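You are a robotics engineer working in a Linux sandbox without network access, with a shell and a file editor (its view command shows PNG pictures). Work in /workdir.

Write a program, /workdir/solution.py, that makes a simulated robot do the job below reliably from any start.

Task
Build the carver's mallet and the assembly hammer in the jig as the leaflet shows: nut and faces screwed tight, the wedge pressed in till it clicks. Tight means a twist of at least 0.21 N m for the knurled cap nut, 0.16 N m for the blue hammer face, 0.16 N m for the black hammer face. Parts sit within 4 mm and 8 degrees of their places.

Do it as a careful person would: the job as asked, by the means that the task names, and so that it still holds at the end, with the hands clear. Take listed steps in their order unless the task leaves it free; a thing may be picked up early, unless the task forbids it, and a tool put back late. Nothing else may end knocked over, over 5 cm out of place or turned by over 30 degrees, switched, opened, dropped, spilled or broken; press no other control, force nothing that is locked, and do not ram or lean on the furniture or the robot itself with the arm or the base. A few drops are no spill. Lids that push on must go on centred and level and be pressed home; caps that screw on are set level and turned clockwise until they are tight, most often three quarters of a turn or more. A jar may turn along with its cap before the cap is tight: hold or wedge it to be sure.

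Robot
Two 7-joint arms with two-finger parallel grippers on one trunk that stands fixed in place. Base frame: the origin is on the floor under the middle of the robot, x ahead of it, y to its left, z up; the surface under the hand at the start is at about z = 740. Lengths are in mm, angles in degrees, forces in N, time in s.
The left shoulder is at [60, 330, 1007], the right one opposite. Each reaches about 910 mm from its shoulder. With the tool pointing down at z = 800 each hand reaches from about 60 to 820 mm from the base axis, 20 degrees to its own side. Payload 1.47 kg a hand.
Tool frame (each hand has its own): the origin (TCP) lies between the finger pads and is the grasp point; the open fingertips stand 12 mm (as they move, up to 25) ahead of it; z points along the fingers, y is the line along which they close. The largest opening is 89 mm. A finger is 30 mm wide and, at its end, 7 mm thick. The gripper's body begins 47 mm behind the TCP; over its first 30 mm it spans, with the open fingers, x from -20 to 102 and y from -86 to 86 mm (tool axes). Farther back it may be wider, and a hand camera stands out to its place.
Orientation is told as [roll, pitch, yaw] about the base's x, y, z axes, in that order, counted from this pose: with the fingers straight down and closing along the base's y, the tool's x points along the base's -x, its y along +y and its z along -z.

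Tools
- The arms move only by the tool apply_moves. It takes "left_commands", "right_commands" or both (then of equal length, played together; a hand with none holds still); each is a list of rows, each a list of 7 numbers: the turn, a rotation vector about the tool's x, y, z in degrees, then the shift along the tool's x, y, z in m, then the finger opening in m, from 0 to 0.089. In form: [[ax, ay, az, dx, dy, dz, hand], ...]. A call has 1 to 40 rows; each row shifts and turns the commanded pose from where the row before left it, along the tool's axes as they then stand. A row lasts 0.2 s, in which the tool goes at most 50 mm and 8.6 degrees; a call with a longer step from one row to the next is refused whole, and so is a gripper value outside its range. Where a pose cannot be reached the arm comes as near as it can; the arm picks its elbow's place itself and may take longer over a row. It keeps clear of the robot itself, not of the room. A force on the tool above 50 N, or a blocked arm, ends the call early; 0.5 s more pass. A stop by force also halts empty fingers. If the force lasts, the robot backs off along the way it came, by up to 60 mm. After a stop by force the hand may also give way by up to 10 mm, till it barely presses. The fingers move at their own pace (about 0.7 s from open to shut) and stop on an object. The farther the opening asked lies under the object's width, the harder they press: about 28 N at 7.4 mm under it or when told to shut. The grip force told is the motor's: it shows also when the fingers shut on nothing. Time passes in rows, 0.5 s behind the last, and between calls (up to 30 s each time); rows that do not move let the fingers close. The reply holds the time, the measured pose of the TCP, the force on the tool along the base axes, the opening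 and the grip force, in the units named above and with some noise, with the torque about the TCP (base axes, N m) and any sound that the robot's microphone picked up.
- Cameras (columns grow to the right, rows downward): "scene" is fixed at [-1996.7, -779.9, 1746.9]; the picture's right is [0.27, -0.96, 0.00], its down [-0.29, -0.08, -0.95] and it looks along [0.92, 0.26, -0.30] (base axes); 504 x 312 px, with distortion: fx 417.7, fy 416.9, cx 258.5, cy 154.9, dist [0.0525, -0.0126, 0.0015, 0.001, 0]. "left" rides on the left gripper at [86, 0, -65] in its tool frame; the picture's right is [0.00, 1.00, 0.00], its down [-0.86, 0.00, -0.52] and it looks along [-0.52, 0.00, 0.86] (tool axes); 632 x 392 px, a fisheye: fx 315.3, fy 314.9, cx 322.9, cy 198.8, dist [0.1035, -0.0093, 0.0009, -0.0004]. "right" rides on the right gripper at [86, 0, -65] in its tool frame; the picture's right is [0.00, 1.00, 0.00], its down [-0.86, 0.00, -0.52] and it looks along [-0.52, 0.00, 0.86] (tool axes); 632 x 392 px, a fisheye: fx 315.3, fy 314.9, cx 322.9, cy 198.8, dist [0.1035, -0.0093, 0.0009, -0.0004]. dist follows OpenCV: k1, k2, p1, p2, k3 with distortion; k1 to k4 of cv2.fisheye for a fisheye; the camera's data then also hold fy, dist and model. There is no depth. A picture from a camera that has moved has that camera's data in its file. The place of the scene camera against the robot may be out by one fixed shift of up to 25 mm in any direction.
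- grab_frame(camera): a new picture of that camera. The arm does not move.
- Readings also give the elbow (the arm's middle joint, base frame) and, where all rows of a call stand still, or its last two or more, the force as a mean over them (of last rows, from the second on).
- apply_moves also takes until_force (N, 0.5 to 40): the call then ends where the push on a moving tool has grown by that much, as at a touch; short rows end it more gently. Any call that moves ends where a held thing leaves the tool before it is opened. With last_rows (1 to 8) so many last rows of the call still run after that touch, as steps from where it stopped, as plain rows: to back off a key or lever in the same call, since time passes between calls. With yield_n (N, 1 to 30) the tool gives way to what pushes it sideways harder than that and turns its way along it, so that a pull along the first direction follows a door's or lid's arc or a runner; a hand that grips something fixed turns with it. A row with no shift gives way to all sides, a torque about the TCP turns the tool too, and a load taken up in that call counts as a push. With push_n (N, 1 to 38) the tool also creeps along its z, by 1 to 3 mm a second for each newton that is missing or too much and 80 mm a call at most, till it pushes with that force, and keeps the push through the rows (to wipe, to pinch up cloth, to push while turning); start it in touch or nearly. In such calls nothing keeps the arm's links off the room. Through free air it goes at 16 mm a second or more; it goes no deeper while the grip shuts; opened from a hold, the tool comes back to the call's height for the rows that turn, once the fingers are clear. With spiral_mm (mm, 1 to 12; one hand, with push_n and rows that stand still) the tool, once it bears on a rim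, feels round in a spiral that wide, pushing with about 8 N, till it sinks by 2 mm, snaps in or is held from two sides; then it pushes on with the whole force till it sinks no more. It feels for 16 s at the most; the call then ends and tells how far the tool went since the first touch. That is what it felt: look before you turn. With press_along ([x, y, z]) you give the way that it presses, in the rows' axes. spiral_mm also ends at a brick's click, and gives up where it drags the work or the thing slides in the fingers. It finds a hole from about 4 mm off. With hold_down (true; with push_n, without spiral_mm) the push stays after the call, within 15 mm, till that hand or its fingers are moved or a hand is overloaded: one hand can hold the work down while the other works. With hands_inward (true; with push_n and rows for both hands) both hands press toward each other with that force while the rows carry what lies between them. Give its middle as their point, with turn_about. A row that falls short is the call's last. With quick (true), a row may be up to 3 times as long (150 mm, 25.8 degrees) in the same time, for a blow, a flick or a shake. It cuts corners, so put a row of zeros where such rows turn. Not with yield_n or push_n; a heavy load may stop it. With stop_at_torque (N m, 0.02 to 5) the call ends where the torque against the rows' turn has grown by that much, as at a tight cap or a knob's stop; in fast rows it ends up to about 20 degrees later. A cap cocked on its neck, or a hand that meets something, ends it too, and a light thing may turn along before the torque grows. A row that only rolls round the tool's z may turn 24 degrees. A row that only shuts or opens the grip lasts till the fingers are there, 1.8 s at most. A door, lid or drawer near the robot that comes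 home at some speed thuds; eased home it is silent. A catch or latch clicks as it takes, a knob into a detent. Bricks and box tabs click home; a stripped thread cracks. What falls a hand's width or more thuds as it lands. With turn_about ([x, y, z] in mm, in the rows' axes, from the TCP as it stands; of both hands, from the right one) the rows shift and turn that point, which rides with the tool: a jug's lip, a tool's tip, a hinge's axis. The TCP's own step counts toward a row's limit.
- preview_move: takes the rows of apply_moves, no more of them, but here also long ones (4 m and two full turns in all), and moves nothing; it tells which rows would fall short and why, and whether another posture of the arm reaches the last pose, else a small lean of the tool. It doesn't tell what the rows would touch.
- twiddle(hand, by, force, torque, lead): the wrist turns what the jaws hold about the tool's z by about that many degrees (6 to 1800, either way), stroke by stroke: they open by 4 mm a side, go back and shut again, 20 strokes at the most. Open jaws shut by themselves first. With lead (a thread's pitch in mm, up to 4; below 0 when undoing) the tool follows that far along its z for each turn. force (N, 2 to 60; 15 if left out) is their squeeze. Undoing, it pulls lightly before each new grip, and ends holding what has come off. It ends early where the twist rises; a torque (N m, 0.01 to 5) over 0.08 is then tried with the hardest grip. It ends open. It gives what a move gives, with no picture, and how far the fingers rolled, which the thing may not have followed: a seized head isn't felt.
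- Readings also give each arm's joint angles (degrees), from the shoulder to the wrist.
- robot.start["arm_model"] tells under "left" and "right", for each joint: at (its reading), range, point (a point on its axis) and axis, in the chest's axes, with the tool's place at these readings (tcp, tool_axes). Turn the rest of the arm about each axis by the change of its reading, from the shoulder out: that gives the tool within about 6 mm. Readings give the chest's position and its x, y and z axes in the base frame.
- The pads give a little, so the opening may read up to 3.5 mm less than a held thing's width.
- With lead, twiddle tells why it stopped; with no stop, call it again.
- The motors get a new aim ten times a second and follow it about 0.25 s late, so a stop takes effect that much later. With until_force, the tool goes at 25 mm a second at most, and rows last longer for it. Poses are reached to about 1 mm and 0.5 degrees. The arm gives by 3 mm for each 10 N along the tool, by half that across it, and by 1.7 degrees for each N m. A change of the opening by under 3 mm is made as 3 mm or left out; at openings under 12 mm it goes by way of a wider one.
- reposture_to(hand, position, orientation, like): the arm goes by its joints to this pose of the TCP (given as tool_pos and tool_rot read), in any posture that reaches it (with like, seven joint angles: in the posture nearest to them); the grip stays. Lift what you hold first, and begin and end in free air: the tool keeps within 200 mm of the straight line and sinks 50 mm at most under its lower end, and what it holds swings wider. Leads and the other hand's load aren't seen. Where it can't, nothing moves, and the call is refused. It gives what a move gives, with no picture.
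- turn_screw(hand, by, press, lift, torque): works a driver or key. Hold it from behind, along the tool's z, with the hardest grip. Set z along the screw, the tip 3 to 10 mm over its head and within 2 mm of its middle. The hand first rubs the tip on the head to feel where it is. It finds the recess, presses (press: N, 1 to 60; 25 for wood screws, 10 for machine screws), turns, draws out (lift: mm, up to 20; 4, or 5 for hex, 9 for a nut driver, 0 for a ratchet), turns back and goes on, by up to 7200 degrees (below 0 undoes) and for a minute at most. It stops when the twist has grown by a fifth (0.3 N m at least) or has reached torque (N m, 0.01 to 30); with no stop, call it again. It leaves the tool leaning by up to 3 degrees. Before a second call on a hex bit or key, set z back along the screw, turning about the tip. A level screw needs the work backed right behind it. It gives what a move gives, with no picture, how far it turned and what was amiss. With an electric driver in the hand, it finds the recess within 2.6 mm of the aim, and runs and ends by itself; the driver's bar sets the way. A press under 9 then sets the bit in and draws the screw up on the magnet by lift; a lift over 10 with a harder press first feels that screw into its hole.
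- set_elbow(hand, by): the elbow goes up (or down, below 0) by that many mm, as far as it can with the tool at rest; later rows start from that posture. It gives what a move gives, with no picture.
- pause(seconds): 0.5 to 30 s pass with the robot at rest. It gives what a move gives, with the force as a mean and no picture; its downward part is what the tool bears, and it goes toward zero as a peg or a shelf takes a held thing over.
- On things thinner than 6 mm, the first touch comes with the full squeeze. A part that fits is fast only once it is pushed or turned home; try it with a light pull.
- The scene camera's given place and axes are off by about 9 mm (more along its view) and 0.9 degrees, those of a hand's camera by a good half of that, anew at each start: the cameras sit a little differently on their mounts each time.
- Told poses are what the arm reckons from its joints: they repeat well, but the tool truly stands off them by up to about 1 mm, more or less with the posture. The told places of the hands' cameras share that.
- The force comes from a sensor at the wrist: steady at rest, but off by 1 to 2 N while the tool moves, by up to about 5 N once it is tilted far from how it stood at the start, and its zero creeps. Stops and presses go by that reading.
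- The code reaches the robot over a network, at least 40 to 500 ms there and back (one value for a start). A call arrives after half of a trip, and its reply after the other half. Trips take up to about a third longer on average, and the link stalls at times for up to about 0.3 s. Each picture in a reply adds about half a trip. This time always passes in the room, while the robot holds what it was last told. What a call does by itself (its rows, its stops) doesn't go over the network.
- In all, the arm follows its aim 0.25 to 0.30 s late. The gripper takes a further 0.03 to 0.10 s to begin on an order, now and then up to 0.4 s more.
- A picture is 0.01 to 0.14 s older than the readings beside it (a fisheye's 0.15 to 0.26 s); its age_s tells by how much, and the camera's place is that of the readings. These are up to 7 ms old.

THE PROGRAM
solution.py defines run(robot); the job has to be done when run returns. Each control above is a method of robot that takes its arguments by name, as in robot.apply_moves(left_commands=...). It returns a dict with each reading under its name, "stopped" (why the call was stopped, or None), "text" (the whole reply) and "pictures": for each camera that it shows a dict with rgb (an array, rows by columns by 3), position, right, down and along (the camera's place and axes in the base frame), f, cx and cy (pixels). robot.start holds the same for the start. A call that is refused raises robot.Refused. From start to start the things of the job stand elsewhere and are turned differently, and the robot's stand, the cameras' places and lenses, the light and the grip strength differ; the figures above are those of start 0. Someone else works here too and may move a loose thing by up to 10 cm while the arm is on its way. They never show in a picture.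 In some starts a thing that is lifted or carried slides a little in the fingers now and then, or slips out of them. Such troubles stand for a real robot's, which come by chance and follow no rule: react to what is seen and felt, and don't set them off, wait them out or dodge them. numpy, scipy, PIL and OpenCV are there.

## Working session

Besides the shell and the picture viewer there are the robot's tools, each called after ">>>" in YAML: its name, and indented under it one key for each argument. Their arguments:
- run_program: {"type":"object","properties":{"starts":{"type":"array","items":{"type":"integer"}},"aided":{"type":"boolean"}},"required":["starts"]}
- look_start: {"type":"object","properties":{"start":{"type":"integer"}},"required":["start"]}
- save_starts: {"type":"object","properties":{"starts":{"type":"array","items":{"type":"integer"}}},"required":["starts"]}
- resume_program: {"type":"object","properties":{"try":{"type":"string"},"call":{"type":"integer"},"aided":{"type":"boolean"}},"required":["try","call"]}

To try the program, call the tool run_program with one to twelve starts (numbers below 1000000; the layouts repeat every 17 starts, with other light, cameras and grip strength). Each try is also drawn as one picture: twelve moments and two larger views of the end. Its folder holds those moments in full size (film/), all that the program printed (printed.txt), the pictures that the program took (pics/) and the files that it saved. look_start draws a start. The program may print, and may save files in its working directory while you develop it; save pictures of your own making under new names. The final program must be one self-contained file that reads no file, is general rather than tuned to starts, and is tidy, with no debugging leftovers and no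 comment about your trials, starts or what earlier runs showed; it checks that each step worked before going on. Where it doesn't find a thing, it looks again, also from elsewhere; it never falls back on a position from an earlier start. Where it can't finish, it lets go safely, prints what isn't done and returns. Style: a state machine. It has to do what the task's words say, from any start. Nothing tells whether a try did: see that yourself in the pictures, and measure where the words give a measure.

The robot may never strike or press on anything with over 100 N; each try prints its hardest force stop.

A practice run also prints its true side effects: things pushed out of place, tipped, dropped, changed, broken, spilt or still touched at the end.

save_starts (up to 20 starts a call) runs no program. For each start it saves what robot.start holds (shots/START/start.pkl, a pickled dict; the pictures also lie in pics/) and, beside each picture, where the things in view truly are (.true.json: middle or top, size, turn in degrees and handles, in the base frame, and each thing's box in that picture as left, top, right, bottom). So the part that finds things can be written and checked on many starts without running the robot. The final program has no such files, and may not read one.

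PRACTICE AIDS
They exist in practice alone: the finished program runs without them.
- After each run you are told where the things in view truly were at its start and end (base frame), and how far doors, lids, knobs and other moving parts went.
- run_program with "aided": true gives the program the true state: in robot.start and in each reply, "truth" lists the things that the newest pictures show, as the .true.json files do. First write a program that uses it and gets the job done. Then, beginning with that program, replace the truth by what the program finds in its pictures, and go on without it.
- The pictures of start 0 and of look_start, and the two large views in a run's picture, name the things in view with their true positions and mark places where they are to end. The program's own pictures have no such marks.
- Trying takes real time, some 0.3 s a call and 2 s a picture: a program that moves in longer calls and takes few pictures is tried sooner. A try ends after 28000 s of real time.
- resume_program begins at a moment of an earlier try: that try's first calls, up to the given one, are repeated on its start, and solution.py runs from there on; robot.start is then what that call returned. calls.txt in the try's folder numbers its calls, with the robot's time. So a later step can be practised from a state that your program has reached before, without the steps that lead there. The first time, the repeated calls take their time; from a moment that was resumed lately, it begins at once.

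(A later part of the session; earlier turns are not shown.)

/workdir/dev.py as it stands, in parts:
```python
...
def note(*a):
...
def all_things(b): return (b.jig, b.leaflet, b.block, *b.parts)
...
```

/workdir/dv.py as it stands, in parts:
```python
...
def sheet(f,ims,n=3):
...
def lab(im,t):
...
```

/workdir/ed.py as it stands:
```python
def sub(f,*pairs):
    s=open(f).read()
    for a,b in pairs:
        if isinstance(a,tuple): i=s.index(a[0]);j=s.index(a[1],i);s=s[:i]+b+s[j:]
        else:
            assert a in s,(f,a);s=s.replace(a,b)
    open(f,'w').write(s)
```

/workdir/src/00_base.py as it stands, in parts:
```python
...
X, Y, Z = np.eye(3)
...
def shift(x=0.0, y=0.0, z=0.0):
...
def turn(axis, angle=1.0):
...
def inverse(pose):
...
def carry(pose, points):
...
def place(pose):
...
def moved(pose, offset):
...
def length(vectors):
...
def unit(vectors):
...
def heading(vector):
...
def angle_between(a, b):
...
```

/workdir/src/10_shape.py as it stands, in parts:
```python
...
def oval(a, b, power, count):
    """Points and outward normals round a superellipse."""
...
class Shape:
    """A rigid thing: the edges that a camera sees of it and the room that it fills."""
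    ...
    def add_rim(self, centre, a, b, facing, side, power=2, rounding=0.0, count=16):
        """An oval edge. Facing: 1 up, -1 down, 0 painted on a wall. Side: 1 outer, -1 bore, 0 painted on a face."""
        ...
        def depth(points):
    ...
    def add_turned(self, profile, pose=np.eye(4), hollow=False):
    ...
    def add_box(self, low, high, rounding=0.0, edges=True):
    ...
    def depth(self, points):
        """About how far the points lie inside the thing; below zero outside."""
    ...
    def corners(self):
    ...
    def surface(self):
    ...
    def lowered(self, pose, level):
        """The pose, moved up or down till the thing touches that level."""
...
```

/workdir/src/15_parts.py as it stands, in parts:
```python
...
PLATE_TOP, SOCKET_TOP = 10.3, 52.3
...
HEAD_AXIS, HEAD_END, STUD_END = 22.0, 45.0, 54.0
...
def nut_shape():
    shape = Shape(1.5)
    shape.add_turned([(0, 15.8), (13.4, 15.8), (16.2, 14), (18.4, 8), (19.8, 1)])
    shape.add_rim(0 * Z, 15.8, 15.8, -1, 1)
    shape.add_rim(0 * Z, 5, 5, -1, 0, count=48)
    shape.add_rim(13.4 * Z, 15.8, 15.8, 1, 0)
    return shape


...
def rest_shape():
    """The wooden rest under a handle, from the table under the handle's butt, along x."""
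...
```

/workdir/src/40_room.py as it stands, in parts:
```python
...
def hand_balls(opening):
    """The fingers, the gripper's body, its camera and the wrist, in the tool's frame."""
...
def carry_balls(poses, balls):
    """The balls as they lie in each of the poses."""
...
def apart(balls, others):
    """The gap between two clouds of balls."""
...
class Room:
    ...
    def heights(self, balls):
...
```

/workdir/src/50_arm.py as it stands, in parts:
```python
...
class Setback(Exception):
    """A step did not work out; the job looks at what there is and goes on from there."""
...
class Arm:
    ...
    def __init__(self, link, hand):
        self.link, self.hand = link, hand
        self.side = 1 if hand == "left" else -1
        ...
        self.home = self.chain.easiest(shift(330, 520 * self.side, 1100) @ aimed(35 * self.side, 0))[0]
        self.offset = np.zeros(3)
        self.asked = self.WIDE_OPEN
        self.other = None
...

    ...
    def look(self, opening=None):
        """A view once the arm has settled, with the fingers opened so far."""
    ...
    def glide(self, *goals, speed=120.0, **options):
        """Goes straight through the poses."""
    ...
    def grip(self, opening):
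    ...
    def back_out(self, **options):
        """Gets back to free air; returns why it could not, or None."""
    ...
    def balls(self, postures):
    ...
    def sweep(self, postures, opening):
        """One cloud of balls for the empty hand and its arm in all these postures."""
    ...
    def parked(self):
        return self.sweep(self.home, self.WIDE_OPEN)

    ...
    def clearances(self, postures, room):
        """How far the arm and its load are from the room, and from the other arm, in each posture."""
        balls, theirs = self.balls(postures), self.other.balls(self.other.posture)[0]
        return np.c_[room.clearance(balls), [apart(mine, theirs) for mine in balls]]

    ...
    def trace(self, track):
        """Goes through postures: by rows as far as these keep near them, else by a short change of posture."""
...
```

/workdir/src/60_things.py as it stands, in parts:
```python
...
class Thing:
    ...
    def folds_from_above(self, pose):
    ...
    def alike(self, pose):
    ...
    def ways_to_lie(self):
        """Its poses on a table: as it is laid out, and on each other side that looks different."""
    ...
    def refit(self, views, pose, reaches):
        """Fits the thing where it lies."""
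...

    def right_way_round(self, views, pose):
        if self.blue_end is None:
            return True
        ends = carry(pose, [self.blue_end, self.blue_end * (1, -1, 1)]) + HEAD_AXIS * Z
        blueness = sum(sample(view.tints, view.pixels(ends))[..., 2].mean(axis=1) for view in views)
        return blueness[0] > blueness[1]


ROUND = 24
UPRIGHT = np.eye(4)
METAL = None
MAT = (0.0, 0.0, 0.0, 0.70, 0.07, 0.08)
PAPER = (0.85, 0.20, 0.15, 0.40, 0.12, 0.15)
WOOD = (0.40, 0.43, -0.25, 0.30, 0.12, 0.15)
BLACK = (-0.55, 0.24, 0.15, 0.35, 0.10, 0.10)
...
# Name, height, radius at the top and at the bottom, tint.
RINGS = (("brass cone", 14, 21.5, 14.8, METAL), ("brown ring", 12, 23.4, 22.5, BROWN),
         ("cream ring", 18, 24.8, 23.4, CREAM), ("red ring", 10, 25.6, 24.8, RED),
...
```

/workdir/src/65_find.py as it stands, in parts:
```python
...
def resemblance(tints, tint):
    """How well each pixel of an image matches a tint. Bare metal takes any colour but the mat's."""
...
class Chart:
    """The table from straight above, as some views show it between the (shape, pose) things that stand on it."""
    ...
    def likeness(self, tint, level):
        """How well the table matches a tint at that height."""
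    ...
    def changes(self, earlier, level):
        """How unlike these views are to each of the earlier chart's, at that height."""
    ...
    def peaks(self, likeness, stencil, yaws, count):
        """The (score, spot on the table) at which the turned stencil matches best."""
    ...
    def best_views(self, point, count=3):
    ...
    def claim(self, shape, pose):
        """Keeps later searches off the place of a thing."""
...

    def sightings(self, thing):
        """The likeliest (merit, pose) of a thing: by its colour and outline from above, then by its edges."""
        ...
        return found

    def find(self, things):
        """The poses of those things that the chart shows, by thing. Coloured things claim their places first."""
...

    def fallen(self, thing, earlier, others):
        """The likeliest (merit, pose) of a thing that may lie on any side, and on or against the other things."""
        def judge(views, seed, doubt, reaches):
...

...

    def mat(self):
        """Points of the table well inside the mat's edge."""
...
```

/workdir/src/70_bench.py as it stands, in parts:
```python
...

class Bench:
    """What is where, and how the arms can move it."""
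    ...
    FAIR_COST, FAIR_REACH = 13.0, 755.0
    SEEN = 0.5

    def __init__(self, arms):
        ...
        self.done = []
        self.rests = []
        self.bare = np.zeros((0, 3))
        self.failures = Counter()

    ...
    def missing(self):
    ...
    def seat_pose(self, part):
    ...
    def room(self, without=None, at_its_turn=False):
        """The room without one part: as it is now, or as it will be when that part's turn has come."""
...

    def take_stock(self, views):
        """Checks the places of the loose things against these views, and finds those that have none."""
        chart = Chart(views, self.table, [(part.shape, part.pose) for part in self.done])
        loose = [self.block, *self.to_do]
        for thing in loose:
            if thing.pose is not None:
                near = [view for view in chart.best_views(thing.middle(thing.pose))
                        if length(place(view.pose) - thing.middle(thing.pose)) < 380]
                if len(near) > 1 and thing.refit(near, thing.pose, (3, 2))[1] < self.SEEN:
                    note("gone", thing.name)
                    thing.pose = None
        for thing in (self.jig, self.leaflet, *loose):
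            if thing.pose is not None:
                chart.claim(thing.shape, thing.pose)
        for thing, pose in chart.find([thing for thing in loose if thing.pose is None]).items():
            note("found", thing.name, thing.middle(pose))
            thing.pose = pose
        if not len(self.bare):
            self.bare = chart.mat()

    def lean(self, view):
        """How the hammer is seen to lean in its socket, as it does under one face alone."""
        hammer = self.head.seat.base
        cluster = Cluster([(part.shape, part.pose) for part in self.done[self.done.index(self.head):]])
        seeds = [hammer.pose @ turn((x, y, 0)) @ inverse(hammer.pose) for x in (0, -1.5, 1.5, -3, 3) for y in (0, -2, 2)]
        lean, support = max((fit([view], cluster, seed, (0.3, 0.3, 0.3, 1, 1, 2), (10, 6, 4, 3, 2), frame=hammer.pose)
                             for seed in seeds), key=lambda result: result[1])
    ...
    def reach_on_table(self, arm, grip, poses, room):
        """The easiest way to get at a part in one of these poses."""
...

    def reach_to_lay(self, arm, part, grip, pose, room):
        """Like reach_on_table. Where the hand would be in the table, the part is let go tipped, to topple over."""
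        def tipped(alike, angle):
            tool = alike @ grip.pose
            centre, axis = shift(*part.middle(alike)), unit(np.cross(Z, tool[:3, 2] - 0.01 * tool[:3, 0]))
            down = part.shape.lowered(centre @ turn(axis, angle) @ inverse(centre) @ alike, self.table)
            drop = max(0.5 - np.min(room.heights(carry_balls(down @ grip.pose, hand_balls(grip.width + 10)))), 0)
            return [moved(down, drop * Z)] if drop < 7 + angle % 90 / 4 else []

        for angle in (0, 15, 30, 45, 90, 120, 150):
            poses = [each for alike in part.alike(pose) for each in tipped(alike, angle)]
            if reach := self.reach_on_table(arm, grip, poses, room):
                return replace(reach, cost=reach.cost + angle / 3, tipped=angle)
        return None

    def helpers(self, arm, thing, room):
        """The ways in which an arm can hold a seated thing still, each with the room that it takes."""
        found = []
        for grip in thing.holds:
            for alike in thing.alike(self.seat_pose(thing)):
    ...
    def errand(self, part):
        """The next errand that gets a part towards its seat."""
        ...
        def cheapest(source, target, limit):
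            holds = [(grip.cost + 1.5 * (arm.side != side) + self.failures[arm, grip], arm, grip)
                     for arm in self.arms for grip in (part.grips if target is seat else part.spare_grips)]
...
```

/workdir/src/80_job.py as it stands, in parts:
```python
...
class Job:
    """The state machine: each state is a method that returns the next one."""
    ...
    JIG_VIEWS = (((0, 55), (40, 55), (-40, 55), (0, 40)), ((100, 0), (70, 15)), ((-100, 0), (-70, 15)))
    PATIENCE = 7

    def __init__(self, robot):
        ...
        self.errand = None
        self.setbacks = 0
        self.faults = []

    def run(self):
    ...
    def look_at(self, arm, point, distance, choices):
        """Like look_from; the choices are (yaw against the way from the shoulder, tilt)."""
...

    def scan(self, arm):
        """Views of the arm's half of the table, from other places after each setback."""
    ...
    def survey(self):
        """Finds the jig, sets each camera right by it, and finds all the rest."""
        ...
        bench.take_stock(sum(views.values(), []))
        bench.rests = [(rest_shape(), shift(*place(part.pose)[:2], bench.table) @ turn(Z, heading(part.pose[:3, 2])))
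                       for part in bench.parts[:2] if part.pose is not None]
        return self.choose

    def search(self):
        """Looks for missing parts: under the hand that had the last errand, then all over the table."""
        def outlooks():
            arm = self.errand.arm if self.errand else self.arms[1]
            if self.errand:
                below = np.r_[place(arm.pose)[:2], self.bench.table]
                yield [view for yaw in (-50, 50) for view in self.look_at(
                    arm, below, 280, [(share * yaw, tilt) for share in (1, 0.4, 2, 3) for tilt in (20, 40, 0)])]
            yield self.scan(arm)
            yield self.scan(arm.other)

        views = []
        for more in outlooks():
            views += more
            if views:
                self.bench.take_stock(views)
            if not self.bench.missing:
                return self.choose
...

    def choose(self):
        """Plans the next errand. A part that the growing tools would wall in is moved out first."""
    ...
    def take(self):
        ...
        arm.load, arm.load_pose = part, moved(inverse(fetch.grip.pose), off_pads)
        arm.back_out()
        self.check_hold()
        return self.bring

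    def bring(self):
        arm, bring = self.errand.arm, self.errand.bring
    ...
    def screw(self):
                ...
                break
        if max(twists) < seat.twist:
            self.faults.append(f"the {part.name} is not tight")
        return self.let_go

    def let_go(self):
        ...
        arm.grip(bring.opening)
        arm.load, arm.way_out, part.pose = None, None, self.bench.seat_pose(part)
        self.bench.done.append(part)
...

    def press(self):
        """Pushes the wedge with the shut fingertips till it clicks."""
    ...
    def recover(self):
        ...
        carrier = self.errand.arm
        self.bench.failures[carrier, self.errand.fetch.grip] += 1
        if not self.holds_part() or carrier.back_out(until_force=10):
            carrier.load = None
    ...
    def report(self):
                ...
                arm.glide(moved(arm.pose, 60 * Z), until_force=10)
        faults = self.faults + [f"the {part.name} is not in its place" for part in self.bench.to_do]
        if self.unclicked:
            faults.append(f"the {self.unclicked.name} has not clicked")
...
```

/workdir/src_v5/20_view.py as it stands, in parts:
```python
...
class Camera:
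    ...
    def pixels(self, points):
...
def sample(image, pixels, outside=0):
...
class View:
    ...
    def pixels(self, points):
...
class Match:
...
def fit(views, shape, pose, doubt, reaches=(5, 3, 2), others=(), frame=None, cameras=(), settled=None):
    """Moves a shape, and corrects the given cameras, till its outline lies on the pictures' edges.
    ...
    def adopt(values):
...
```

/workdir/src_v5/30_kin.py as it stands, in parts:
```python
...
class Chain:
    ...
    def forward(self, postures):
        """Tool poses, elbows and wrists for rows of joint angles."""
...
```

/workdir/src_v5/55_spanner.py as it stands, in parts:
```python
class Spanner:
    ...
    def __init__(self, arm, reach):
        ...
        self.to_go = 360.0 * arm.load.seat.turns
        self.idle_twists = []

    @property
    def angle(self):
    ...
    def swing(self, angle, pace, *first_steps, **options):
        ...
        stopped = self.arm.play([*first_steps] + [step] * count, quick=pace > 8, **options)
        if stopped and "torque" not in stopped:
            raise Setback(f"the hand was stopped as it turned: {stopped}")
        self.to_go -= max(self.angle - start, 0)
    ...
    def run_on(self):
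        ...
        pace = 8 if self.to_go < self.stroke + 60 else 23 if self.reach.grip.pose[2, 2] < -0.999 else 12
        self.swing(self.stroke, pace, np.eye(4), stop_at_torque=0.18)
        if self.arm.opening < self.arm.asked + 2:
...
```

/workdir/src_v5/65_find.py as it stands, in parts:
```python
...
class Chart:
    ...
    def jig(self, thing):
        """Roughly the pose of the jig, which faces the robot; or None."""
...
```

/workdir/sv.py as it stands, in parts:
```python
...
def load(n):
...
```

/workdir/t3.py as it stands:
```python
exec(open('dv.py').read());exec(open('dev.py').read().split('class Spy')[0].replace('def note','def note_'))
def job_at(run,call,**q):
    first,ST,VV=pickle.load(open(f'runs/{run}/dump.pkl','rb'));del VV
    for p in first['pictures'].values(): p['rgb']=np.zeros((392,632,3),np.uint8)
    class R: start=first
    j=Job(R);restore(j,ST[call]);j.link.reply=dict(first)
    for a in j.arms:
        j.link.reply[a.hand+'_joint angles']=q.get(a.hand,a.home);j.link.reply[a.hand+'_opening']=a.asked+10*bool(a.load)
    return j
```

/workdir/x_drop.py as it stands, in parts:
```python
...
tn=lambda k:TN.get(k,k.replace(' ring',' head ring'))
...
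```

```bash
cd /workdir && rm -rf src_v6 && cp -r src src_v6 && cat > e1.py <<'EOF'
from ed import sub
sub('src/15_parts.py',
 ("""    shape.add_turned([(0, 15.8), (13.4, 15.8), (16.2, 14), (18.4, 8), (19.8, 1)])
    shape.add_rim(0 * Z, 15.8, 15.8, -1, 1)""","""    shape.add_turned([(0, 15.6), (13.4, 15.6), (16.2, 12), (18.4, 8), (19.8, 1)])
    shape.add_rim(0 * Z, 15.6, 15.6, -1, 1)"""),
 ("shape.add_rim(13.4 * Z, 15.8, 15.8, 1, 0)","shape.add_rim(13.4 * Z, 15.6, 15.6, 1, 0)"),
 ("22.9","22.8"))
sub('src/60_things.py',("21.5, 14.8","21.5, 15.0"),
 (("    def right_way_round","\n\nROUND = 24"),'''    def right_way_round(self, views, pose):
        """How well marks that the outline does not show bear out the pose: a blue band, a dark threaded hole."""
        def tint_at(points):
            return np.mean([sample(view.tints, view.pixels(points[None]))[0] for view in views], axis=(0, 1))

        if self.blue_end is not None:
            blue, black = (tint_at(carry(pose, self.blue_end * (1, end, 1)) + HEAD_AXIS * Z) for end in (1, -1))
            return float(blue[2] > black[2])
        if self.seat and self.seat.twist and abs(pose[2, 2]) > 0.9:
            top, circle = max(place(pose), 2 * self.middle(pose) - place(pose), key=Z.dot), oval(1, 1, 2, 12)[0]
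            hole = tint_at(top + 8 * circle)[0] - tint_at(top + 2.5 * circle)[0] > 0.55
            return 1.0 if hole == (pose[2, 2] < 0) else 0.8
        return 1.0
'''))
sub('src/65_find.py',
 (("    def fallen","    def mat(self)"),'''    def judge(self, thing, seed, doubt, others):
        """The (merit, pose) of a fit: by its edges, by its colour, and by how it rests on the table or the others."""
        middle = thing.middle(seed)
        views = self.best_views(middle)
        if not views:
            return 0.0, seed
        pose, support = fit(views, thing.shape, seed, doubt, (8, 5, 3, 2, 2), self.standing, shift(*middle))
        points = carry(pose, thing.shape.surface[::7])
        sunk = max(self.table - np.min(points[:, 2]),
                   *(np.max(shape.depth(carry(inverse(at), points))) for shape, at in others))
        inside = 0.85 * points[None] + 0.15 * thing.middle(pose)
        colour = np.mean([resemblance(sample(view.tints, view.pixels(inside)), thing.tint) for view in views])
        edges = np.mean([np.sum(view.trace(thing.shape, pose, self.standing)[3]) for view in views])
        rests = np.interp(sunk, (-8, -1.5, 1.5, 20), (0.85, 1, 1, 0.5))
        merit = support * min(colour / 0.3, 1) * (edges / 100) ** 0.25 * rests * thing.right_way_round(views, pose)
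        note("judged", merit, pose, support, colour, edges, sunk, doubt[2] > 0, 0, len(views))
        return merit, pose

    def fallen(self, thing, earlier, others, seeds):
        """The likeliest (merit, pose) of a thing that may lie on any side, on the others too, or near a seed."""
        level_fits = []
        for lies, floor in itertools.product(thing.ways_to_lie(), (0, PLATE_TOP + 2, SOCKET_TOP + 2)):
            level = floor + 1.4 * thing.middle(lies)[2]
            fresh = np.maximum(self.changes(earlier, level), self.unclaimed * (not floor))
            level_fits += [self.judge(thing, moved(pose, floor * Z), (5, 5, 0, 0, 0, 10), others)
                           for _, pose in self.matches(thing, lies, self.likeness(thing.tint, level) * fresh)]
        free_fits = [self.judge(thing, seed, (5, 5, 5, 10, 10, 10), others)
                     for seed in seeds + [pose for _, pose in level_fits]]
        return max(free_fits + [(1.05 * merit, pose) for merit, pose in level_fits], key=lambda result: result[0])

'''),
 (("    def sightings","    def find(self"),'''    def matches(self, thing, lies, likeness):
        """The (score, pose) in which a thing that lies so matches best by its outline from above."""
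        stencil, folds = self.stencil(thing.shape, lies), thing.folds_from_above(lies)
        yaws = np.arange(0, 360 / folds, 15 if len(stencil) < 60 else 6)
        return [(score, spot @ turn(Z, yaw) @ lies)
                for score, spot in self.peaks(likeness, stencil, yaws, 6 if thing.tint is METAL else 3)
                for yaw in ((0, 180) if folds == 1 else (0,))]

    def sightings(self, thing):
        """The likeliest (merit, pose) of a thing that lies as laid out: by its colour, then by its edges."""
        for score, seed in self.matches(thing, thing.lies, self.likeness(thing.tint, thing.level) * self.unclaimed):
            if views := self.best_views(thing.middle(seed)):
                pose, support = thing.refit(views, seed, (6, 4, 2.5, 2))
                yield support * np.sqrt(score) * thing.right_way_round(views, pose), pose

'''))
sub('src/70_bench.py',("SEEN = 0.5","SEEN = 0.42"),
 ("        self.rests = []\n","        self.rests = []\n        self.first_views = []\n"),
 (("    def take_stock","    def lean"),'''    def take_stock(self, views):
        """Finds the loose things, the handles' rests and the bare mat in the views of the survey."""
        chart = Chart(views, self.table)
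        for shape, pose in placed([self.jig, self.leaflet]):
            chart.claim(shape, pose)
        for thing, pose in chart.find([self.block, *self.parts]).items():
            note("found", thing.name, thing.middle(pose))
            thing.pose = pose
        self.rests = [(rest_shape(), shift(*place(pose)[:2], self.table) @ turn(Z, heading(pose[:3, 2])))
                      for _, pose in placed(self.parts[:2])]
        self.first_views, self.bare = views, chart.mat()

    def locate(self, part, views, centre, radius):
        """The likeliest (merit, pose) of a lost part: round a point, or on its seat."""
        radius += np.max(np.ptp(part.shape.corners(), axis=0)) / 2
        bounds = np.clip([centre - radius, centre + radius], self.bare.min(axis=0) - 140, self.bare.max(axis=0) + 140)
        chart, earlier = (Chart(each, self.table, placed([self.leaflet, *standing]), *bounds[:, :2])
                          for each, standing in ((views, self.done), (self.first_views, [])))
        others = placed([self.jig, self.block, *self.parts])
        for shape, pose in others + self.rests:
            chart.claim(shape, pose)
        merit, pose = chart.fallen(part, earlier, others, [self.seat_pose(part) @ shift(z=rise) for rise in (0, 8)])
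        note("located", part.name, merit, part.middle(pose), "tilt", angle_between(pose[:3, 2], Z), len(views))
        return merit, pose

'''),
 ("class Bench:",'''def placed(things):
    """The (shape, pose) of those things whose place is known."""
    return [(thing.shape, thing.pose) for thing in things if thing.pose is not None]


class Bench:'''))
EOF
python3 e1.py && cat sv.py | head -30 && grep -n "REFUSED\|would meet" runs/024*/log.txt | cut -c1-330 | head
```

```text
exec(open('ds.py').read())
import time
def load(n):
    st,shots=pickle.load(open(glob.glob(f'runs/*_start{n}/shots.pkl')[0],'rb'))
    cams={h:Camera(st['pictures'][h],read_pose(st,h)) for h in HANDS}
    shots=[(h,st['pictures'][h]['rgb'],read_pose(st,h),88.8,st['truth']) for h in HANDS]+shots
    V=[];T={}
    for h,rgb,tool,o,t in shots:
        v=View(cams[h],rgb,tool,o);v.raw=rgb;v.hand=h;V.append(v)
        for x in t:T[x['name']]=x
    return cams,V,T
TN={'mallet handle':'round mallet handle','hammer handle':'oval hammer handle','cap nut':'knurled cap nut','collar':'oval steel collar','hammer head':'banded hammer head','wedge':'red wedge','black face':'black hammer face','blue face':'blue hammer face'}
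tn=lambda k:TN.get(k,k.replace(' ring',' head ring'))
runs/024_start11/log.txt:291:227 374.7 apply r 7  [362.7, 198.1, 829.6] F [-0.3, -0.5, 0.7] M [0.06, 0.03, 0.06] o 88.0 0.0 q [ 67  33   6 103 -62  52 119] right hand out of reach, approached as far as the arm can: row 7 (row 7: the arm would meet the other arm; short by 36.0 mm and 5.0 degrees)
runs/024_start11/log.txt:298:229 378.7 apply r 2  [363.4, 198.8, 828.1] F [-0.3, -0.2, 0.3] M [0.03, 0.0, 0.03] o 88.0 0.0 right hand out of reach, approached as far as the arm can: row 2 (row 2: the arm would meet the other arm; short by 34.0 mm and 4.0 degrees)
runs/024_start11/log.txt:305:231 384.0 apply r 2  [350.1, 214.8, 824.9] F [0.1, -0.2, 0.4] M [0.03, 0.04, 0.03] o 88.0 0.1 right hand out of reach, approached as far as the arm can: row 2 (row 2: the arm would meet the other arm; short by 10.0 mm and 1.0 degrees)
runs/024_start7/log.txt:536:425 627.5 apply r 1  [239.1, 254.4, 869.2] F [-1.7, 0.4, -0.5] M [-0.04, -0.26, -0.05] o 87.6 0.1 right hand out of reach, approached as far as the arm can: row 1 (row 1: the arm would meet the other arm; short by 1.0 mm and 5.0 degrees)
runs/024_start7/log.txt:797:618 919.7 apply l 9  [206.9, -302.2, 924.9] F [0.1, -0.5, 0.3] M [0.06, 0.01, -0.01] o 87.6 0.1 q [ 75  29  -4  90  23  52 -70] left hand out of reach, approached as far as the arm can: row 9 (row 9: the arm would meet the other arm; short by 7.0 mm and 2.0 degrees)
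```

```bash
cd /workdir && cat > tmeet.py <<'EOF'
exec(open('t3.py').read());import re,sys,glob
rows=[]
for d in sorted(glob.glob('runs/024_start*')):
    run=d[5:];first,ST,VV=pickle.load(open(d+'/dump.pkl','rb'));del VV
    class R: start=first
    for p in first['pictures'].values(): p['rgb']=np.zeros((392,632,3),np.uint8)
    j=Job(R);A={a.hand[0]:a for a in j.arms};Q={h:a.posture for h,a in A.items()}
    for l in open(d+'/log.txt'):
        m=re.match(r'(\d+) \S+ (apply|repos) (l|r) .*? q \[([^\]]*)\]',l)
        if not m:continue
        h=m[3];o='l' if h=='r' else 'r';Q[h]=np.array(m[4].split(),float)
        a,b=A[h].sweep(Q[h],88),A[o].sweep(Q[o],88)
        sh=A[o].chain.shoulder;col=np.array([(sh[0],sh[1],z,0) for z in range(740,1010,20)])
        D=cdist(a[:,:3],b[:,:3])-a[:,3:]-b[:,3];i,k=np.unravel_index(D.argmin(),D.shape)
        t,e,w=A[h].chain.forward(Q[h])
        rows.append(('meet' in l,run,int(m[1]),h,D.min().round(),i,k,apart(a,col).round(),place(t[0]).round(),w[0].round(),e[0].round(),Q[h],Q[o]))
for r in rows:
    if r[0]:print(r)
print()
for r in sorted(rows,key=lambda r:r[7])[:14]:print(*r[:12])
pickle.dump(rows,open('meet.pkl','wb'))
EOF
OMP_NUM_THREADS=1 python3 tmeet.py; sed -n '280,292p' runs/024_start11/log.txt | cut -c1-200
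```

```text
(True, '024_start11', 227, 'r', np.float64(54.0), np.int64(31), np.int64(51), np.float64(125.0), array([358., 199., 826.]), array([ 215.,  143., 1033.]), array([ 135., -141., 1224.]), array([ 67.,  33.,   6., 103., -62.,  52., 119.]), array([-36., -29.,   1., 122.,   0.,  87.,   0.]))
(True, '024_start7', 618, 'l', np.float64(22.0), np.int64(34), np.int64(51), np.float64(94.0), array([ 212., -299.,  917.]), array([ 222., -169., 1140.]), array([ 112.,  150., 1238.]), array([ 75.,  29.,  -4.,  90.,  23.,  52., -70.]), array([-30., -27.,  -1., 121.,  -1.,  85.,   2.]))

True 024_start7 618 l 22.0 34 51 94.0 [ 212. -299.  917.] [ 222. -169. 1140.] [ 112.  150. 1238.] [ 75.  29.  -4.  90.  23.  52. -70.]
False 024_start7 422 r 60.0 27 51 109.0 [238. 249. 863.] [ 174.  133. 1084.] [  79. -160. 1251.] [ 88.  25. -14. 107.  -7.  36.  41.]
False 024_start7 424 r 47.0 31 50 120.0 [243. 256. 873.] [ 175.  143. 1095.] [  97. -163. 1250.] [ 78.  25.  -2. 104. -21.  40.  64.]
True 024_start11 227 r 54.0 31 51 125.0 [358. 199. 826.] [ 215.  143. 1033.] [ 135. -141. 1224.] [ 67.  33.   6. 103. -62.  52. 119.]
False 024_start7 401 r 64.0 27 51 126.0 [265. 324. 864.] [ 194.  166. 1055.] [  90. -125. 1221.] [ 85.  34. -13.  98.  -1.  24.  31.]
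False 024_start7 391 r 117.0 21 51 132.0 [252. 258. 825.] [201.  36. 946.] [ 131. -152. 1235.] [ 68.  30.   1. 128. -11. -23.   6.]
False 024_start7 407 r 64.0 21 51 132.0 [274. 299. 918.] [ 253.  182. 1147.] [ 154. -146. 1222.] [ 59.  34.  15.  82.  -6.  55. -11.]
False 024_start7 394 r 146.0 34 51 134.0 [254. 258. 765.] [200.  36. 887.] [ 139. -115. 1198.] [ 70.  40.  -1. 125.  -9. -30.   4.]
False 024_start7 396 r 118.0 21 51 134.0 [254. 258. 825.] [201.  36. 946.] [ 131. -152. 1235.] [ 68.  30.   1. 128. -10. -23.   5.]
False 024_start7 403 r 63.0 31 50 136.0 [275. 318. 905.] [ 202.  182. 1112.] [ 110. -136. 1228.] [ 76.  32.  -2.  90. -17.  40.  52.]
False 024_start7 408 r 70.0 21 51 139.0 [278. 299. 927.] [ 254.  177. 1154.] [ 136. -145. 1228.] [ 67.  32.   3.  83.   5.  54. -23.]
False 024_start7 413 r 76.0 34 51 143.0 [273. 265. 872.] [ 310.  161. 1106.] [ 178. -147. 1210.] [ 54.  37.  13.  84.  15.  60. -95.]
False 024_start7 418 r 96.0 21 51 148.0 [268. 252. 871.] [ 227.  116. 1087.] [ 123. -175. 1253.] [ 67.  24.   3. 107.   3.  33. -21.]
False 024_start7 414 r 85.0 34 51 152.0 [283. 260. 874.] [ 311.  159. 1110.] [ 164. -142. 1213.] [ 60.  36.   4.  84.  20.  61. -98.]
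219 361.6 apply r 2  [438.4, -187.4, 908.0] F [0.3, 0.5, 0.6] M [-0.05, 0.05, 0.0] o 88.0 0.1 
220 362.9 repos r   [441.8, -192.2, 903.9] F [-0.2, 0.6, 0.6] M [-0.08, -0.02, 0.0] o 88.0 0.1 q [  4 -10  19 140  -7  47  73]
221 364.4 apply r 3  [454.8, -205.3, 892.9] F [0.1, 0.2, 0.6] M [-0.01, 0.02, 0.0] o 88.0 0.0 
222 365.8 repos r   [460.4, -211.7, 889.5] F [0.0, 0.2, 0.7] M [0.0, 0.01, 0.01] o 88.0 0.1 q [ 19  -3   6 135 -26  51 108]
   # travel 17 off [-0.  0.  0. -0.  0.  0. -0.]
223 367.2 pause r   [460.3, -211.6, 889.4] F [0.0, 0.2, 0.8] M [0.0, 0.02, 0.0] o 88.0 0.1 
224 pic right view 25
== choose  after call 224 cpu 17
== approach brass cone right tilt 45 after call 224 cpu 17
225 370.9 apply r 7  [468.5, -14.8, 867.6] F [-0.7, -0.1, 0.2] M [0.02, -0.07, 0.03] o 88.0 0.0 q [ 33  15  16 119 -46  52 116]
226 372.3 repos r   [461.7, 14.6, 862.7] F [-0.6, 0.0, 0.4] M [0.01, -0.05, 0.03] o 88.0 0.1 q [ 50  17   1 117 -44  50 114]
227 374.7 apply r 7  [362.7, 198.1, 829.6] F [-0.3, -0.5, 0.7] M [0.06, 0.03, 0.06] o 88.0 0.0 q [ 67  33   6 103 -62  52 119] right hand out of reach, approached as far as the arm can: row 7 (row 7: 
228 375.9 apply r 1  [388.8, 170.4, 836.4] F [0.1, -0.3, 0.2] M [0.02, 0.03, 0.03] o 88.0 0.0 
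```

```bash
cd /workdir && cat > e2.py <<'EOF'
from ed import sub
sub('src/50_arm.py',
 ("        self.offset = np.zeros(3)\n","        self.shoulder_ball = np.array([(*self.chain.shoulder, 125)])\n        self.offset = np.zeros(3)\n"),
 ("        return self.sweep(self.home, self.WIDE_OPEN)","        return np.r_[self.sweep(self.home, self.WIDE_OPEN), self.shoulder_ball]"),
 ("balls, theirs = self.balls(postures), self.other.balls(self.other.posture)[0]","balls, theirs = self.balls(postures), np.r_[self.other.balls(self.other.posture)[0], self.other.shoulder_ball]"))
sub('src/70_bench.py',
 (("    def reach_to_lay","    def helpers"),'''    def reach_to_lay(self, arm, part, grip, pose, room):
        """Like reach_on_table. Where the hand would be in the table, the part is let go tipped: by so little that
        it falls into the pose, else onto another side."""
        def tipped(alike, angle):
            tool = alike @ grip.pose
            centre, axis = shift(*part.middle(alike)), unit(np.cross(Z, tool[:3, 2] - 0.01 * tool[:3, 0]))
            down, further = (part.shape.lowered(centre @ turn(axis, by) @ inverse(centre) @ alike, self.table)
                             for by in (angle, angle + 10))
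            settles = angle % 90 == 0 or part.middle(further)[2] > part.middle(down)[2]
            drop = max(0.5 - np.min(room.heights(carry_balls(down @ grip.pose, hand_balls(grip.width + 10)))), 0)
            return [moved(down, drop * Z)] if settles and drop < 7 + angle % 90 / 4 else []

        for angle in (*range(0, 91, 10), 180):
            poses = [each for alike in part.alike(pose) for each in tipped(alike, angle)]
            if reach := self.reach_on_table(arm, grip, poses, room):
                return replace(reach, cost=reach.cost + angle / 3, tipped=angle)
        return None

'''),
 ("self.failures[arm, grip], arm, grip)","self.failures[grip] + self.failures[arm, part], arm, grip)"))
sub('src/80_job.py',
 ("PATIENCE = 7","PATIENCE = 12"),("self.setbacks","self.tries"),
 ("    def scan(self, arm):",'''    def look_round(self, point, distance, yaws):
        """Views of a point from several sides, by the nearer hand if it can take them."""
        views, changes = [], [(aside, tilt) for tilt in (20, 0, 40, 55) for aside in (0, 30, -30)]
        for arm in sorted(self.arms, key=lambda arm: length(place(arm.pose) - point)):
            for yaw in yaws if len(views) < 2 else ():
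                views += self.look_at(arm, point, distance, np.add(changes, (yaw, 0)))
        return views

    def outlooks(self, part):
        """Where to look for a lost part, as (views, point, radius): under the hand that had it, then everywhere."""
        if self.errand and self.errand.part is part:
            below, seat = np.r_[place(self.errand.arm.pose)[:2], self.bench.table], place(self.bench.seat_pose(part))
            points = [below, seat] if length((seat - below)[:2]) < 40 else [below]
            yield [view for point in points for view in self.look_round(point, 280, (-50, 50))], below, 250
        yield self.scan(self.arms[0]) + self.scan(self.arms[1]), place(self.bench.jig.pose), 1000

    def scan(self, arm):'''),
 (("        bench.rests = [","        return self.choose"),""),
 (("    def search(self):","    def choose"),'''    def search(self):
        """Finds a lost part, and sees from close by how it lies."""
        bench, part = self.bench, self.bench.missing[0]
        for views, point, radius in self.outlooks(part):
            for _ in range(3):
                merit, pose = bench.locate(part, views, point, radius)
                if merit < 0.33:
                    break
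                close = self.look_round(part.middle(pose), 215, (80, 0, -80))
                views += close
                merit, pose = bench.locate(part, close, part.middle(pose), 45)
                if merit > 0.48:
                    bench.adopt(part, pose)
                    return self.choose
        raise Setback(f"the {part.name} is not in sight")

'''),
 ("""        arm.back_out()
        return self.choose

    def steady""","""        arm.back_out()
        self.tries += 1
        return self.choose

    def steady"""),
 ("        self.bench.failures[carrier, self.errand.fetch.grip] += 1\n","        self.bench.failures.update({self.errand.fetch.grip: 1, (carrier, self.errand.part): 1})\n"))
EOF
python3 e2.py && cat > tseat.py <<'EOF'
# merit of the part at its seat in let_go views (present) and of the next part (absent)
exec(open('t3.py').read());import sys
for run in sys.argv[1:]:
    V=[v for v in views(run) if v.tag and v.tag[0]=='let_go'];o=[]
    for v in V:
        st=v.d['state'];b=Bench([]);by={t.name:t for t in all_things(b)}
        for k,p in st['poses'].items():by[k].pose=p
        b.done=[by[k] for k in st['done']];b.table=st['table'];part=b.done[-1];r=[]
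        for p,done in ((part,b.done[:-1]),*[(q,b.done) for q in b.to_do if q.seat.base is part.seat.base or q.seat.base is part][:1]):
            ch=Chart([v],b.table,placed(done),(0,0),(20,20));seat=b.seat_pose(p)
            pose,s=fit([v],p.shape,seat,(3,3,3,2,2,2),(8,5,3,2,2),placed(done+[b.jig]))
            r.append('%.2f/%.1f'%(s,length(p.middle(pose)-p.middle(seat))))
        o.append(part.name[:3]+part.name.split()[-1][:2]+' '+' '.join(r))
    print(run,' | '.join(o))
EOF
ls runs | grep -E "^02[13]"; OMP_NUM_THREADS=1 python3 tseat.py $(ls runs | grep -E "^02[13]" | head -5)
```

```text
021_start46
021_start47
021_start48
021_start49
023_start50
023_start51
023_start52
023_start53
023_start56
023_start57
021_start46 malha 0.90/1.3 0.00/0.0 | hamha 0.91/1.0 0.27/4.5 | braco 0.91/2.0 0.43/5.5 | brori 0.96/2.7 0.38/4.9 | creri 0.79/2.2 0.88/11.8 | redri 0.92/2.4 0.65/9.9 | yelri 0.90/1.5 0.69/9.9 | blari 0.99/1.1 0.43/7.5 | orari 0.85/1.7 0.71/12.8 | bradi 0.78/6.3 0.29/6.6 | capnu 0.80/2.2 | capnu 0.00/0.0 | colco 0.90/1.5 0.36/6.3 | hamhe 0.78/1.0 0.40/2.6 | wedwe 0.68/0.9 | blafa 0.85/4.5 0.31/2.5 | blafa 0.85/6.7 0.41/3.8 | blufa 0.77/8.1 | blufa 0.89/3.0
021_start47 malha 0.80/2.8 0.22/5.1 | hamha 0.92/1.9 0.14/2.9 | braco 0.86/1.7 0.51/10.6 | brori 0.97/2.5 0.41/13.8 | creri 0.94/2.5 0.48/6.2 | redri 0.94/2.1 0.86/21.7 | yelri 0.86/1.9 0.41/5.3 | blari 0.98/0.8 0.38/10.6 | orari 0.91/1.7 0.70/12.3 | bradi 0.74/7.0 0.30/6.4 | capnu 0.70/1.4 | capnu 0.00/0.0 | colco 0.90/1.1 0.29/2.6 | hamhe 0.73/0.9 0.47/5.0 | wedwe 0.65/1.6 | blafa 0.82/4.6 0.43/3.8 | blafa 0.69/4.0 0.34/3.7 | blufa 0.30/10.5 | blufa 0.87/3.6
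021_start48 malha 0.83/3.8 0.31/3.3 | hamha 0.93/0.8 0.22/3.9 | braco 0.87/1.2 0.27/3.1 | brori 0.96/2.4 0.39/4.9 | creri 0.79/1.9 0.50/4.2 | redri 0.93/2.2 0.42/17.3 | yelri 0.86/2.0 0.73/10.7 | blari 0.98/0.3 0.43/20.2 | orari 0.91/0.5 0.75/14.0 | bradi 0.77/4.3 0.28/5.8 | capnu 0.84/0.7 | capnu 0.00/0.0 | colco 0.91/0.5 0.28/0.9 | hamhe 0.78/1.0 0.42/5.9 | wedwe 0.72/1.7 | blafa 0.83/5.1 0.54/3.1 | blafa 0.76/5.3 0.43/6.0 | blufa 0.58/6.0 | blufa 0.87/4.1
021_start49 malha 0.86/3.1 0.34/9.0 | hamha 0.90/0.5 0.29/3.6 | braco 0.93/2.1 0.46/5.2 | brori 0.96/2.0 0.34/6.6 | creri 0.84/2.1 0.51/6.5 | redri 0.96/1.4 0.40/11.7 | yelri 0.93/1.7 0.45/7.0 | blari 0.97/0.7 0.49/18.0 | orari 0.91/1.2 0.72/11.5 | bradi 0.71/6.2 0.28/5.0 | capnu 0.80/3.6 | capnu 0.00/0.0 | colco 0.91/0.9 0.22/1.4 | hamhe 0.76/1.1 0.36/2.5 | wedwe 0.75/1.4 | blafa 0.90/3.4 0.38/6.0 | blafa 0.86/6.0 0.46/3.3 | blufa 0.86/4.9 | blufa 0.90/4.6
023_start50 malha 0.83/3.8 0.00/3.6 | hamha 0.90/0.4 0.20/3.1 | braco 0.98/2.4 0.41/4.0 | brori 0.92/3.0 0.29/10.5 | creri 0.87/2.3 0.68/6.1 | redri 0.93/2.0 0.42/12.9 | yelri 0.86/2.1 0.80/9.5 | blari 0.97/1.0 0.60/16.3 | orari 0.89/1.6 0.71/13.3 | bradi 0.74/6.1 0.21/4.6 | capnu 0.84/0.4 | capnu 0.00/0.0
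```

```bash
cd /workdir && cat > e3.py <<'EOF'
from ed import sub
sub('src/70_bench.py',
 ("        merit, pose = chart.fallen(part, earlier, others, [self.seat_pose(part) @ shift(z=rise) for rise in (0, 8)])\n",
  "        on_its_way = [self.seat_pose(part) @ shift(z=rise) for rise in np.arange(0, part.seat.travel, 8)]\n        merit, pose = chart.fallen(part, earlier, others, on_its_way)\n"),
 ("    def lean(self, view):",'''    def adopt(self, part, pose):
        """Takes note of where a lost part is. It may have dropped into its seat."""
        seat = self.seat_pose(part)
        x, y, rise = carry(inverse(seat), part.middle(pose)) - part.middle(UPRIGHT)
        part.pose = pose
        if np.hypot(x, y) < 12 and rise < 6.5:
            part.pose = seat
            self.done.append(part)

    def shows_seated(self, part, view):
        seat, standing = self.seat_pose(part), placed([self.jig, *self.done])
        _, support = fit([view], part.shape, seat, (3, 3, 0.1, 1, 1, 2), (8, 5, 3, 2, 2), standing)
        note("seated", support)
        return support > 0.55

    def lean(self, view):'''))
EOF
python3 e3.py && sed -i 's/(3,3,3,2,2,2)/(3,3,0.1,1,1,2)/' tseat.py && OMP_NUM_THREADS=1 python3 tseat.py $(ls runs | grep -E "^02[13]" ) | sed -E 's/\| (capnu|blafa|blufa)[^|]*//g; s/\/[0-9.]+//g'
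```

```text
021_start46 malha 0.83 0.00 | hamha 0.89 0.20 | braco 0.84 0.26 | brori 0.80 0.31 | creri 0.63 0.41 | redri 0.83 0.25 | yelri 0.82 0.41 | blari 0.98 0.22 | orari 0.86 0.39 | bradi 0.64 0.23 | colco 0.83 0.27 | hamhe 0.75 0.46 | wedwe 0.56 
021_start47 malha 0.80 0.20 | hamha 0.89 0.14 | braco 0.80 0.34 | brori 0.81 0.25 | creri 0.66 0.19 | redri 0.85 0.22 | yelri 0.78 0.32 | blari 0.96 0.22 | orari 0.82 0.39 | bradi 0.62 0.25 | colco 0.86 0.28 | hamhe 0.71 0.47 | wedwe 0.46 
021_start48 malha 0.81 0.31 | hamha 0.92 0.18 | braco 0.84 0.32 | brori 0.83 0.35 | creri 0.71 0.44 | redri 0.86 0.20 | yelri 0.80 0.27 | blari 0.98 0.18 | orari 0.91 0.40 | bradi 0.61 0.21 | colco 0.90 0.26 | hamhe 0.75 0.47 | wedwe 0.59 
021_start49 malha 0.73 0.43 | hamha 0.90 0.22 | braco 0.79 0.31 | brori 0.83 0.36 | creri 0.71 0.44 | redri 0.92 0.20 | yelri 0.88 0.20 | blari 0.97 0.25 | orari 0.89 0.43 | bradi 0.77 0.25 | colco 0.86 0.21 | hamhe 0.69 0.46 | wedwe 0.81 
023_start50 malha 0.73 0.00 | hamha 0.90 0.19 | braco 0.85 0.53 | brori 0.74 0.38 | creri 0.76 0.35 | redri 0.90 0.25 | yelri 0.84 0.40 | blari 0.97 0.25 | orari 0.86 0.42 | bradi 0.63 0.26 
023_start51 malha 0.78 0.29 | hamha 0.91 0.16 | braco 0.81 0.28 | brori 0.79 0.37 | creri 0.67 0.42 | redri 0.84 0.17 | yelri 0.85 0.38 | blari 0.98 0.24 | orari 0.88 0.47 | bradi 0.61 0.29 | colco 0.87 0.31 | hamhe 0.76 0.59 | wedwe 0.86 
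023_start52 malha 0.81 0.37 | hamha 0.80 0.26 | braco 0.83 0.36 | brori 0.75 0.34 | creri 0.64 0.40 | redri 0.85 0.11 | yelri 0.79 0.39 | blari 0.94 0.22 | orari 0.81 0.43 | bradi 0.59 0.35 | colco 0.90 0.19 | hamhe 0.75 0.45 | wedwe 0.88 
023_start53 malha 0.81 0.00 | hamha 0.85 0.12 | braco 0.81 0.38 | brori 0.76 0.33 | creri 0.70 0.36 | redri 0.88 0.21 | yelri 0.86 0.34 | blari 0.96 0.25 | orari 0.82 0.44 | bradi 0.72 0.27
023_start56 malha 0.85 0.23 | hamha 0.91 0.18 | braco 0.79 0.29 | brori 0.83 0.19 | creri 0.70 0.42 | redri 0.89 0.26 | yelri 0.78 0.32 | blari 0.94 0.43 | orari 0.82 0.42 | bradi 0.61 0.24 | colco 0.75 0.23 | hamhe 0.77 0.46
023_start57 malha 0.81 0.19 | hamha 0.93 0.21 | braco 0.82 0.40 | brori 0.76 0.46 | creri 0.82 0.48 | redri 0.87 0.31 | yelri 0.82 0.32 | blari 0.97 0.22 | orari 0.81 0.41 | bradi 0.67 0.30 | colco 0.82 0.27 | hamhe 0.74 0.53 | wedwe 0.69 
```

```bash
cd /workdir && cat > e4.py <<'EOF'
from ed import sub
sub('src/70_bench.py',("return support > 0.55","return support > 0.5"),
 ('''or on its seat."""\n''','''or on its seat."""\n        if not views:\n            return 0.0, None\n'''))
sub('src/55_spanner.py',
 ("        self.idle_twists = []\n","        self.idle_twists = []\n        self.stops = 0\n"),
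 ('''        if stopped and "torque" not in stopped:\n''','''        self.stops += bool(stopped and "torque" not in stopped)\n        if self.stops > 2:\n'''),
 ("self.swing(self.stroke, pace, np.eye(4)","self.swing(self.stroke - self.angle, pace, np.eye(4)"))
sub('src/80_job.py',
 ("        self.faults = []\n","        self.twists = Counter()\n"),
 ('''        if max(twists) < seat.twist:
            self.faults.append(f"the {part.name} is not tight")
''','''        self.twists[part] = max(twists)
'''),
 (("        arm.load, arm.way_out, part.pose =","    def press"),'''        arm.load, arm.way_out = None, None
        arm.glide(arm.pose @ shift(z=-self.bench.BACK_OFF))
        if bring.helper:
            note("look", arm.look() and "")
            arm.other.grip(bring.helper.opening)
            arm.other.back_out()
        elif not part.seat.clicks and not self.bench.shows_seated(part, arm.look()):
            raise Setback(f"the {part.name} is not seen in its place")
        self.bench.adopt(part, self.bench.seat_pose(part))
        self.tries = 0
        return self.choose

'''),
 ('''        faults = self.faults + [f"the {part.name} is not in its place" for part in self.bench.to_do]
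''','''        faults = [f"the {part.name} is not tight" for part in self.bench.done if self.twists[part] < part.seat.twist]
        faults += [f"the {part.name} is not in its place" for part in self.bench.to_do]
'''))
EOF
python3 e4.py && cat > tfall2.py <<'EOF'
# Bench.locate on dataset 024: search views then close views
exec(open('t3.py').read());import sys,os
DBG=[]
def note(*a):
    if a[0]=='judged':DBG.append(a[1:])
def ttilt(k,pose):
    a=angle_between(pose[:3,1 if k=='hammer head' else 2],Z);return 180-a if k=='black face' else a
def cases(s):
    V=views(f'024_start{s}');G={};old=[v for v in V if v.tag[0]=='survey'];gone=[]
    for v in V:
        if v.tag and len(v.tag)>2:G.setdefault(v.tag[1],[]).append(v)
    for k,vs in G.items():
        ts=[v.truth[tn(k)] for v in vs if tn(k) in v.truth]
        if not ts or ts[-1]['centre'][2]<735:t=None
        else:t=ts[-1]
        st=vs[0].d['state'];b=Bench([]);by={x.name:x for x in all_things(b)}
        for n,p in st['poses'].items():by[n].pose=p
        b.done=[by[n] for n in st['done']];b.table=st['table'];b.bare=st['bare'].astype(float);b.first_views=old;by[k].pose=None
        b.rests=[(rest_shape(),p) for p in st['rests'][:2]]+gone
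        yield k,t,vs,b,by[k]
        if t:
            sh=Shape();sh.add_box((-25,-25,0),(25,25,20),edges=False);gone=gone+[(sh,shift(*t['centre'][:2],740))]
if __name__=='__main__':
  for s in map(int,sys.argv[1:]):
    o=[];ok=[];ok0=[];t0=time.time()
    for k,t,vs,b,p in cases(s):
        se=[v for v in vs if v.tag[0]=='search'];cl=[v for v in vs if v.tag[0]=='close'];hand=np.array(vs[0].tag[3])
        m0,pose=b.locate(p,se,np.r_[hand[:2],740],250)
        if not t:o.append('%s OFF m%.2f'%(k,m0));continue
        c=np.array(t['centre'],float)
        if pose is None or length(p.middle(pose)-c)>25 or m0<.33:o.append('[%s search m%.2f d%.0f n%d e%.0f]'%(k,m0,length((c-hand)[:2]),len(se),length(p.middle(pose)-c) if pose is not None else -1));c0=c
        else:c0=p.middle(pose);ok0.append(m0)
        if len(cl)<2:continue
        m,pose=b.locate(p,cl,c0,45)
        e=length(p.middle(pose)-c);a=ttilt(k,pose);da=min(abs(a-t['tilt']),abs(180-a-t['tilt']) if 'disc' in k or 'head' in k else 999)
        if e>3 or da>7:o.append('%s(t%d f%.0f) m%.2f e%.0f a%.0f'%(k,t['tilt'],t['foot_top_z'][0]-740,m,e,a))
        else:ok.append(m)
    print(s,'%.0fs'%(time.time()-t0),'search ok',len(ok0),np.sort(ok0)[:2],'close ok',len(ok),np.sort(ok)[:2],' | '.join(o),flush=True)
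EOF
export OMP_NUM_THREADS=1; (timeout 560 python3 tfall2.py 0 1 2 > o1.txt 2>&1 &) ; timeout 560 python3 tfall2.py 6 7 8 > o2.txt 2>&1; sleep 5; cat o1.txt o2.txt
```

```text
0 84s search ok 15 [0.67 0.78] close ok 15 [0.74 0.78] 
1 91s search ok 10 [0.85 0.86] close ok 12 [0.7  0.72] [black ring search m0.39 d4 n2 e267] | [hammer head search m0.35 d1 n2 e153] | blue face OFF m0.28
6 68s search ok 10 [0.7  0.76] close ok 11 [0.64 0.72] [brass disc search m0.72 d60 n2 e295]
7 79s search ok 13 [0.5  0.74] close ok 13 [0.73 0.74] brass cone(t165 f0) m0.35 e8 a1 | [brass disc search m0.96 d6 n2 e277]
8 64s search ok 12 [0.66 0.84] close ok 10 [0.86 0.88] cap nut(t0 f12) m0.43 e11 a0 | hammer head OFF m0.45
```

```bash
cd /workdir && cat t10.py | head -12; cat > t16.py <<'EOF'
# t16.py s:name:mode ... picture of locate result
exec(open('tfall2.py').read().split("if __name__")[0])
def draw(v,sh,pose,c=(255,0,255),im=None):
    im=v.raw.copy() if im is None else im
    for x,y in v.trace(sh,pose)[1][::2]:im[int(round(y)),int(round(x))]=c
    return im
ims=[]
for a in sys.argv[1:]:
    s,name,mode=a.split(':')
    for k,t,vs,b,p in cases(int(s)):
        if k!=name:continue
        V=[v for v in vs if v.tag[0]==mode];hand=np.array(vs[0].tag[3]);c=np.array(t['centre'],float) if t else hand;DBG.clear()
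        m,pose=b.locate(p,V,np.r_[hand[:2],740],250) if mode=='search' else b.locate(p,V,c,45)
        print(a,m,p.middle(pose),'true',c,t and t['tilt'],'seat',place(b.seat_pose(p)))
        for d in sorted(DBG,key=lambda d:length(p.middle(d[1])-c))[:2]+sorted(DBG,key=lambda d:-d[0])[:1]:print('   ',np.round([d[0],*p.middle(d[1]),*d[2:7]],2))
        for v in V[:2]:
            im=draw(v,p.shape,pose);x,y=v.pixels(c).astype(int);cv2.circle(im,(int(x),int(y)),4,(0,255,255),1);ims.append(lab(im,a))
sheet('v/a.png',ims,2)
EOF
OMP_NUM_THREADS=1 python3 t16.py "7:brass disc:search" "1:black ring:search" "1:hammer head:search"
```

```text
exec(open('dv.py').read())
def crop(v,c,w=50,h=40,f=4,sh=None,pose=None):
    im=cv2.resize(v.raw,None,fx=f,fy=f,interpolation=cv2.INTER_CUBIC)
    if sh:
        for p in v.trace(sh,pose)[1]:cv2.circle(im,tuple(((p+.5)*f).astype(int)),1,(255,0,255),-1)
    c=v.pixels(np.array([c],float))[0]*f
    return cv2.getRectSubPix(im,(2*w*f,2*h*f),(float(c[0]),float(c[1])))
if __name__=='__main__':
  ims=[]
  V=views('024_start0');p=P['cap nut']
  v=[v for v in V if v.tag==('approach','cap nut')][0];c=v.truth[tn('cap nut')]['centre']
  ims+=[crop(v,c,40,32),crop(v,c,40,32,4,p.shape,shift(*c[:2],740.5))]
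7:brass disc:search 0.9567746449518815 [255.58 267.6  744.96] true [349.   7. 750.] 15 seat [520.07  21.01 967.23]
    [  0.81 348.68   7.43 747.65   0.77   1.   148.     3.19   1.  ]
    [  0.8  348.66   7.46 747.38   0.77   1.   148.35   3.53   1.  ]
    [  0.91 255.58 267.6  744.96   0.83   1.   146.3    0.     0.  ]
1:black ring:search 0.39438007905601086 [686.03  50.77 768.75] true [568. -81. 969.] 30 seat [570.57 -79.68 941.15]
    [  0.15 570.44 -79.62 947.52   0.14   0.57 100.45   0.05   1.  ]
    [   0.21  602.57 -127.1   825.68    0.23    0.53  140.3   -13.84    1.  ]
    [  0.38 686.03  50.77 768.75   0.35   0.87 140.3   -0.48   0.  ]
1:hammer head:search 0.3494872604095483 [ 532.21 -183.89  817.25] true [ 475. -220.  954.] 90 seat [ 474.8  -220.19  943.85]
    [   0.    474.48 -220.13  964.63    0.23    0.53  143.     11.09    1.  ]
    [   0.    530.67 -183.48  820.55    0.2     0.93  210.3    -3.83    0.  ]
    [   0.35  531.7  -184.17  819.13    0.27    0.93  332.     -3.96    1.  ]
```

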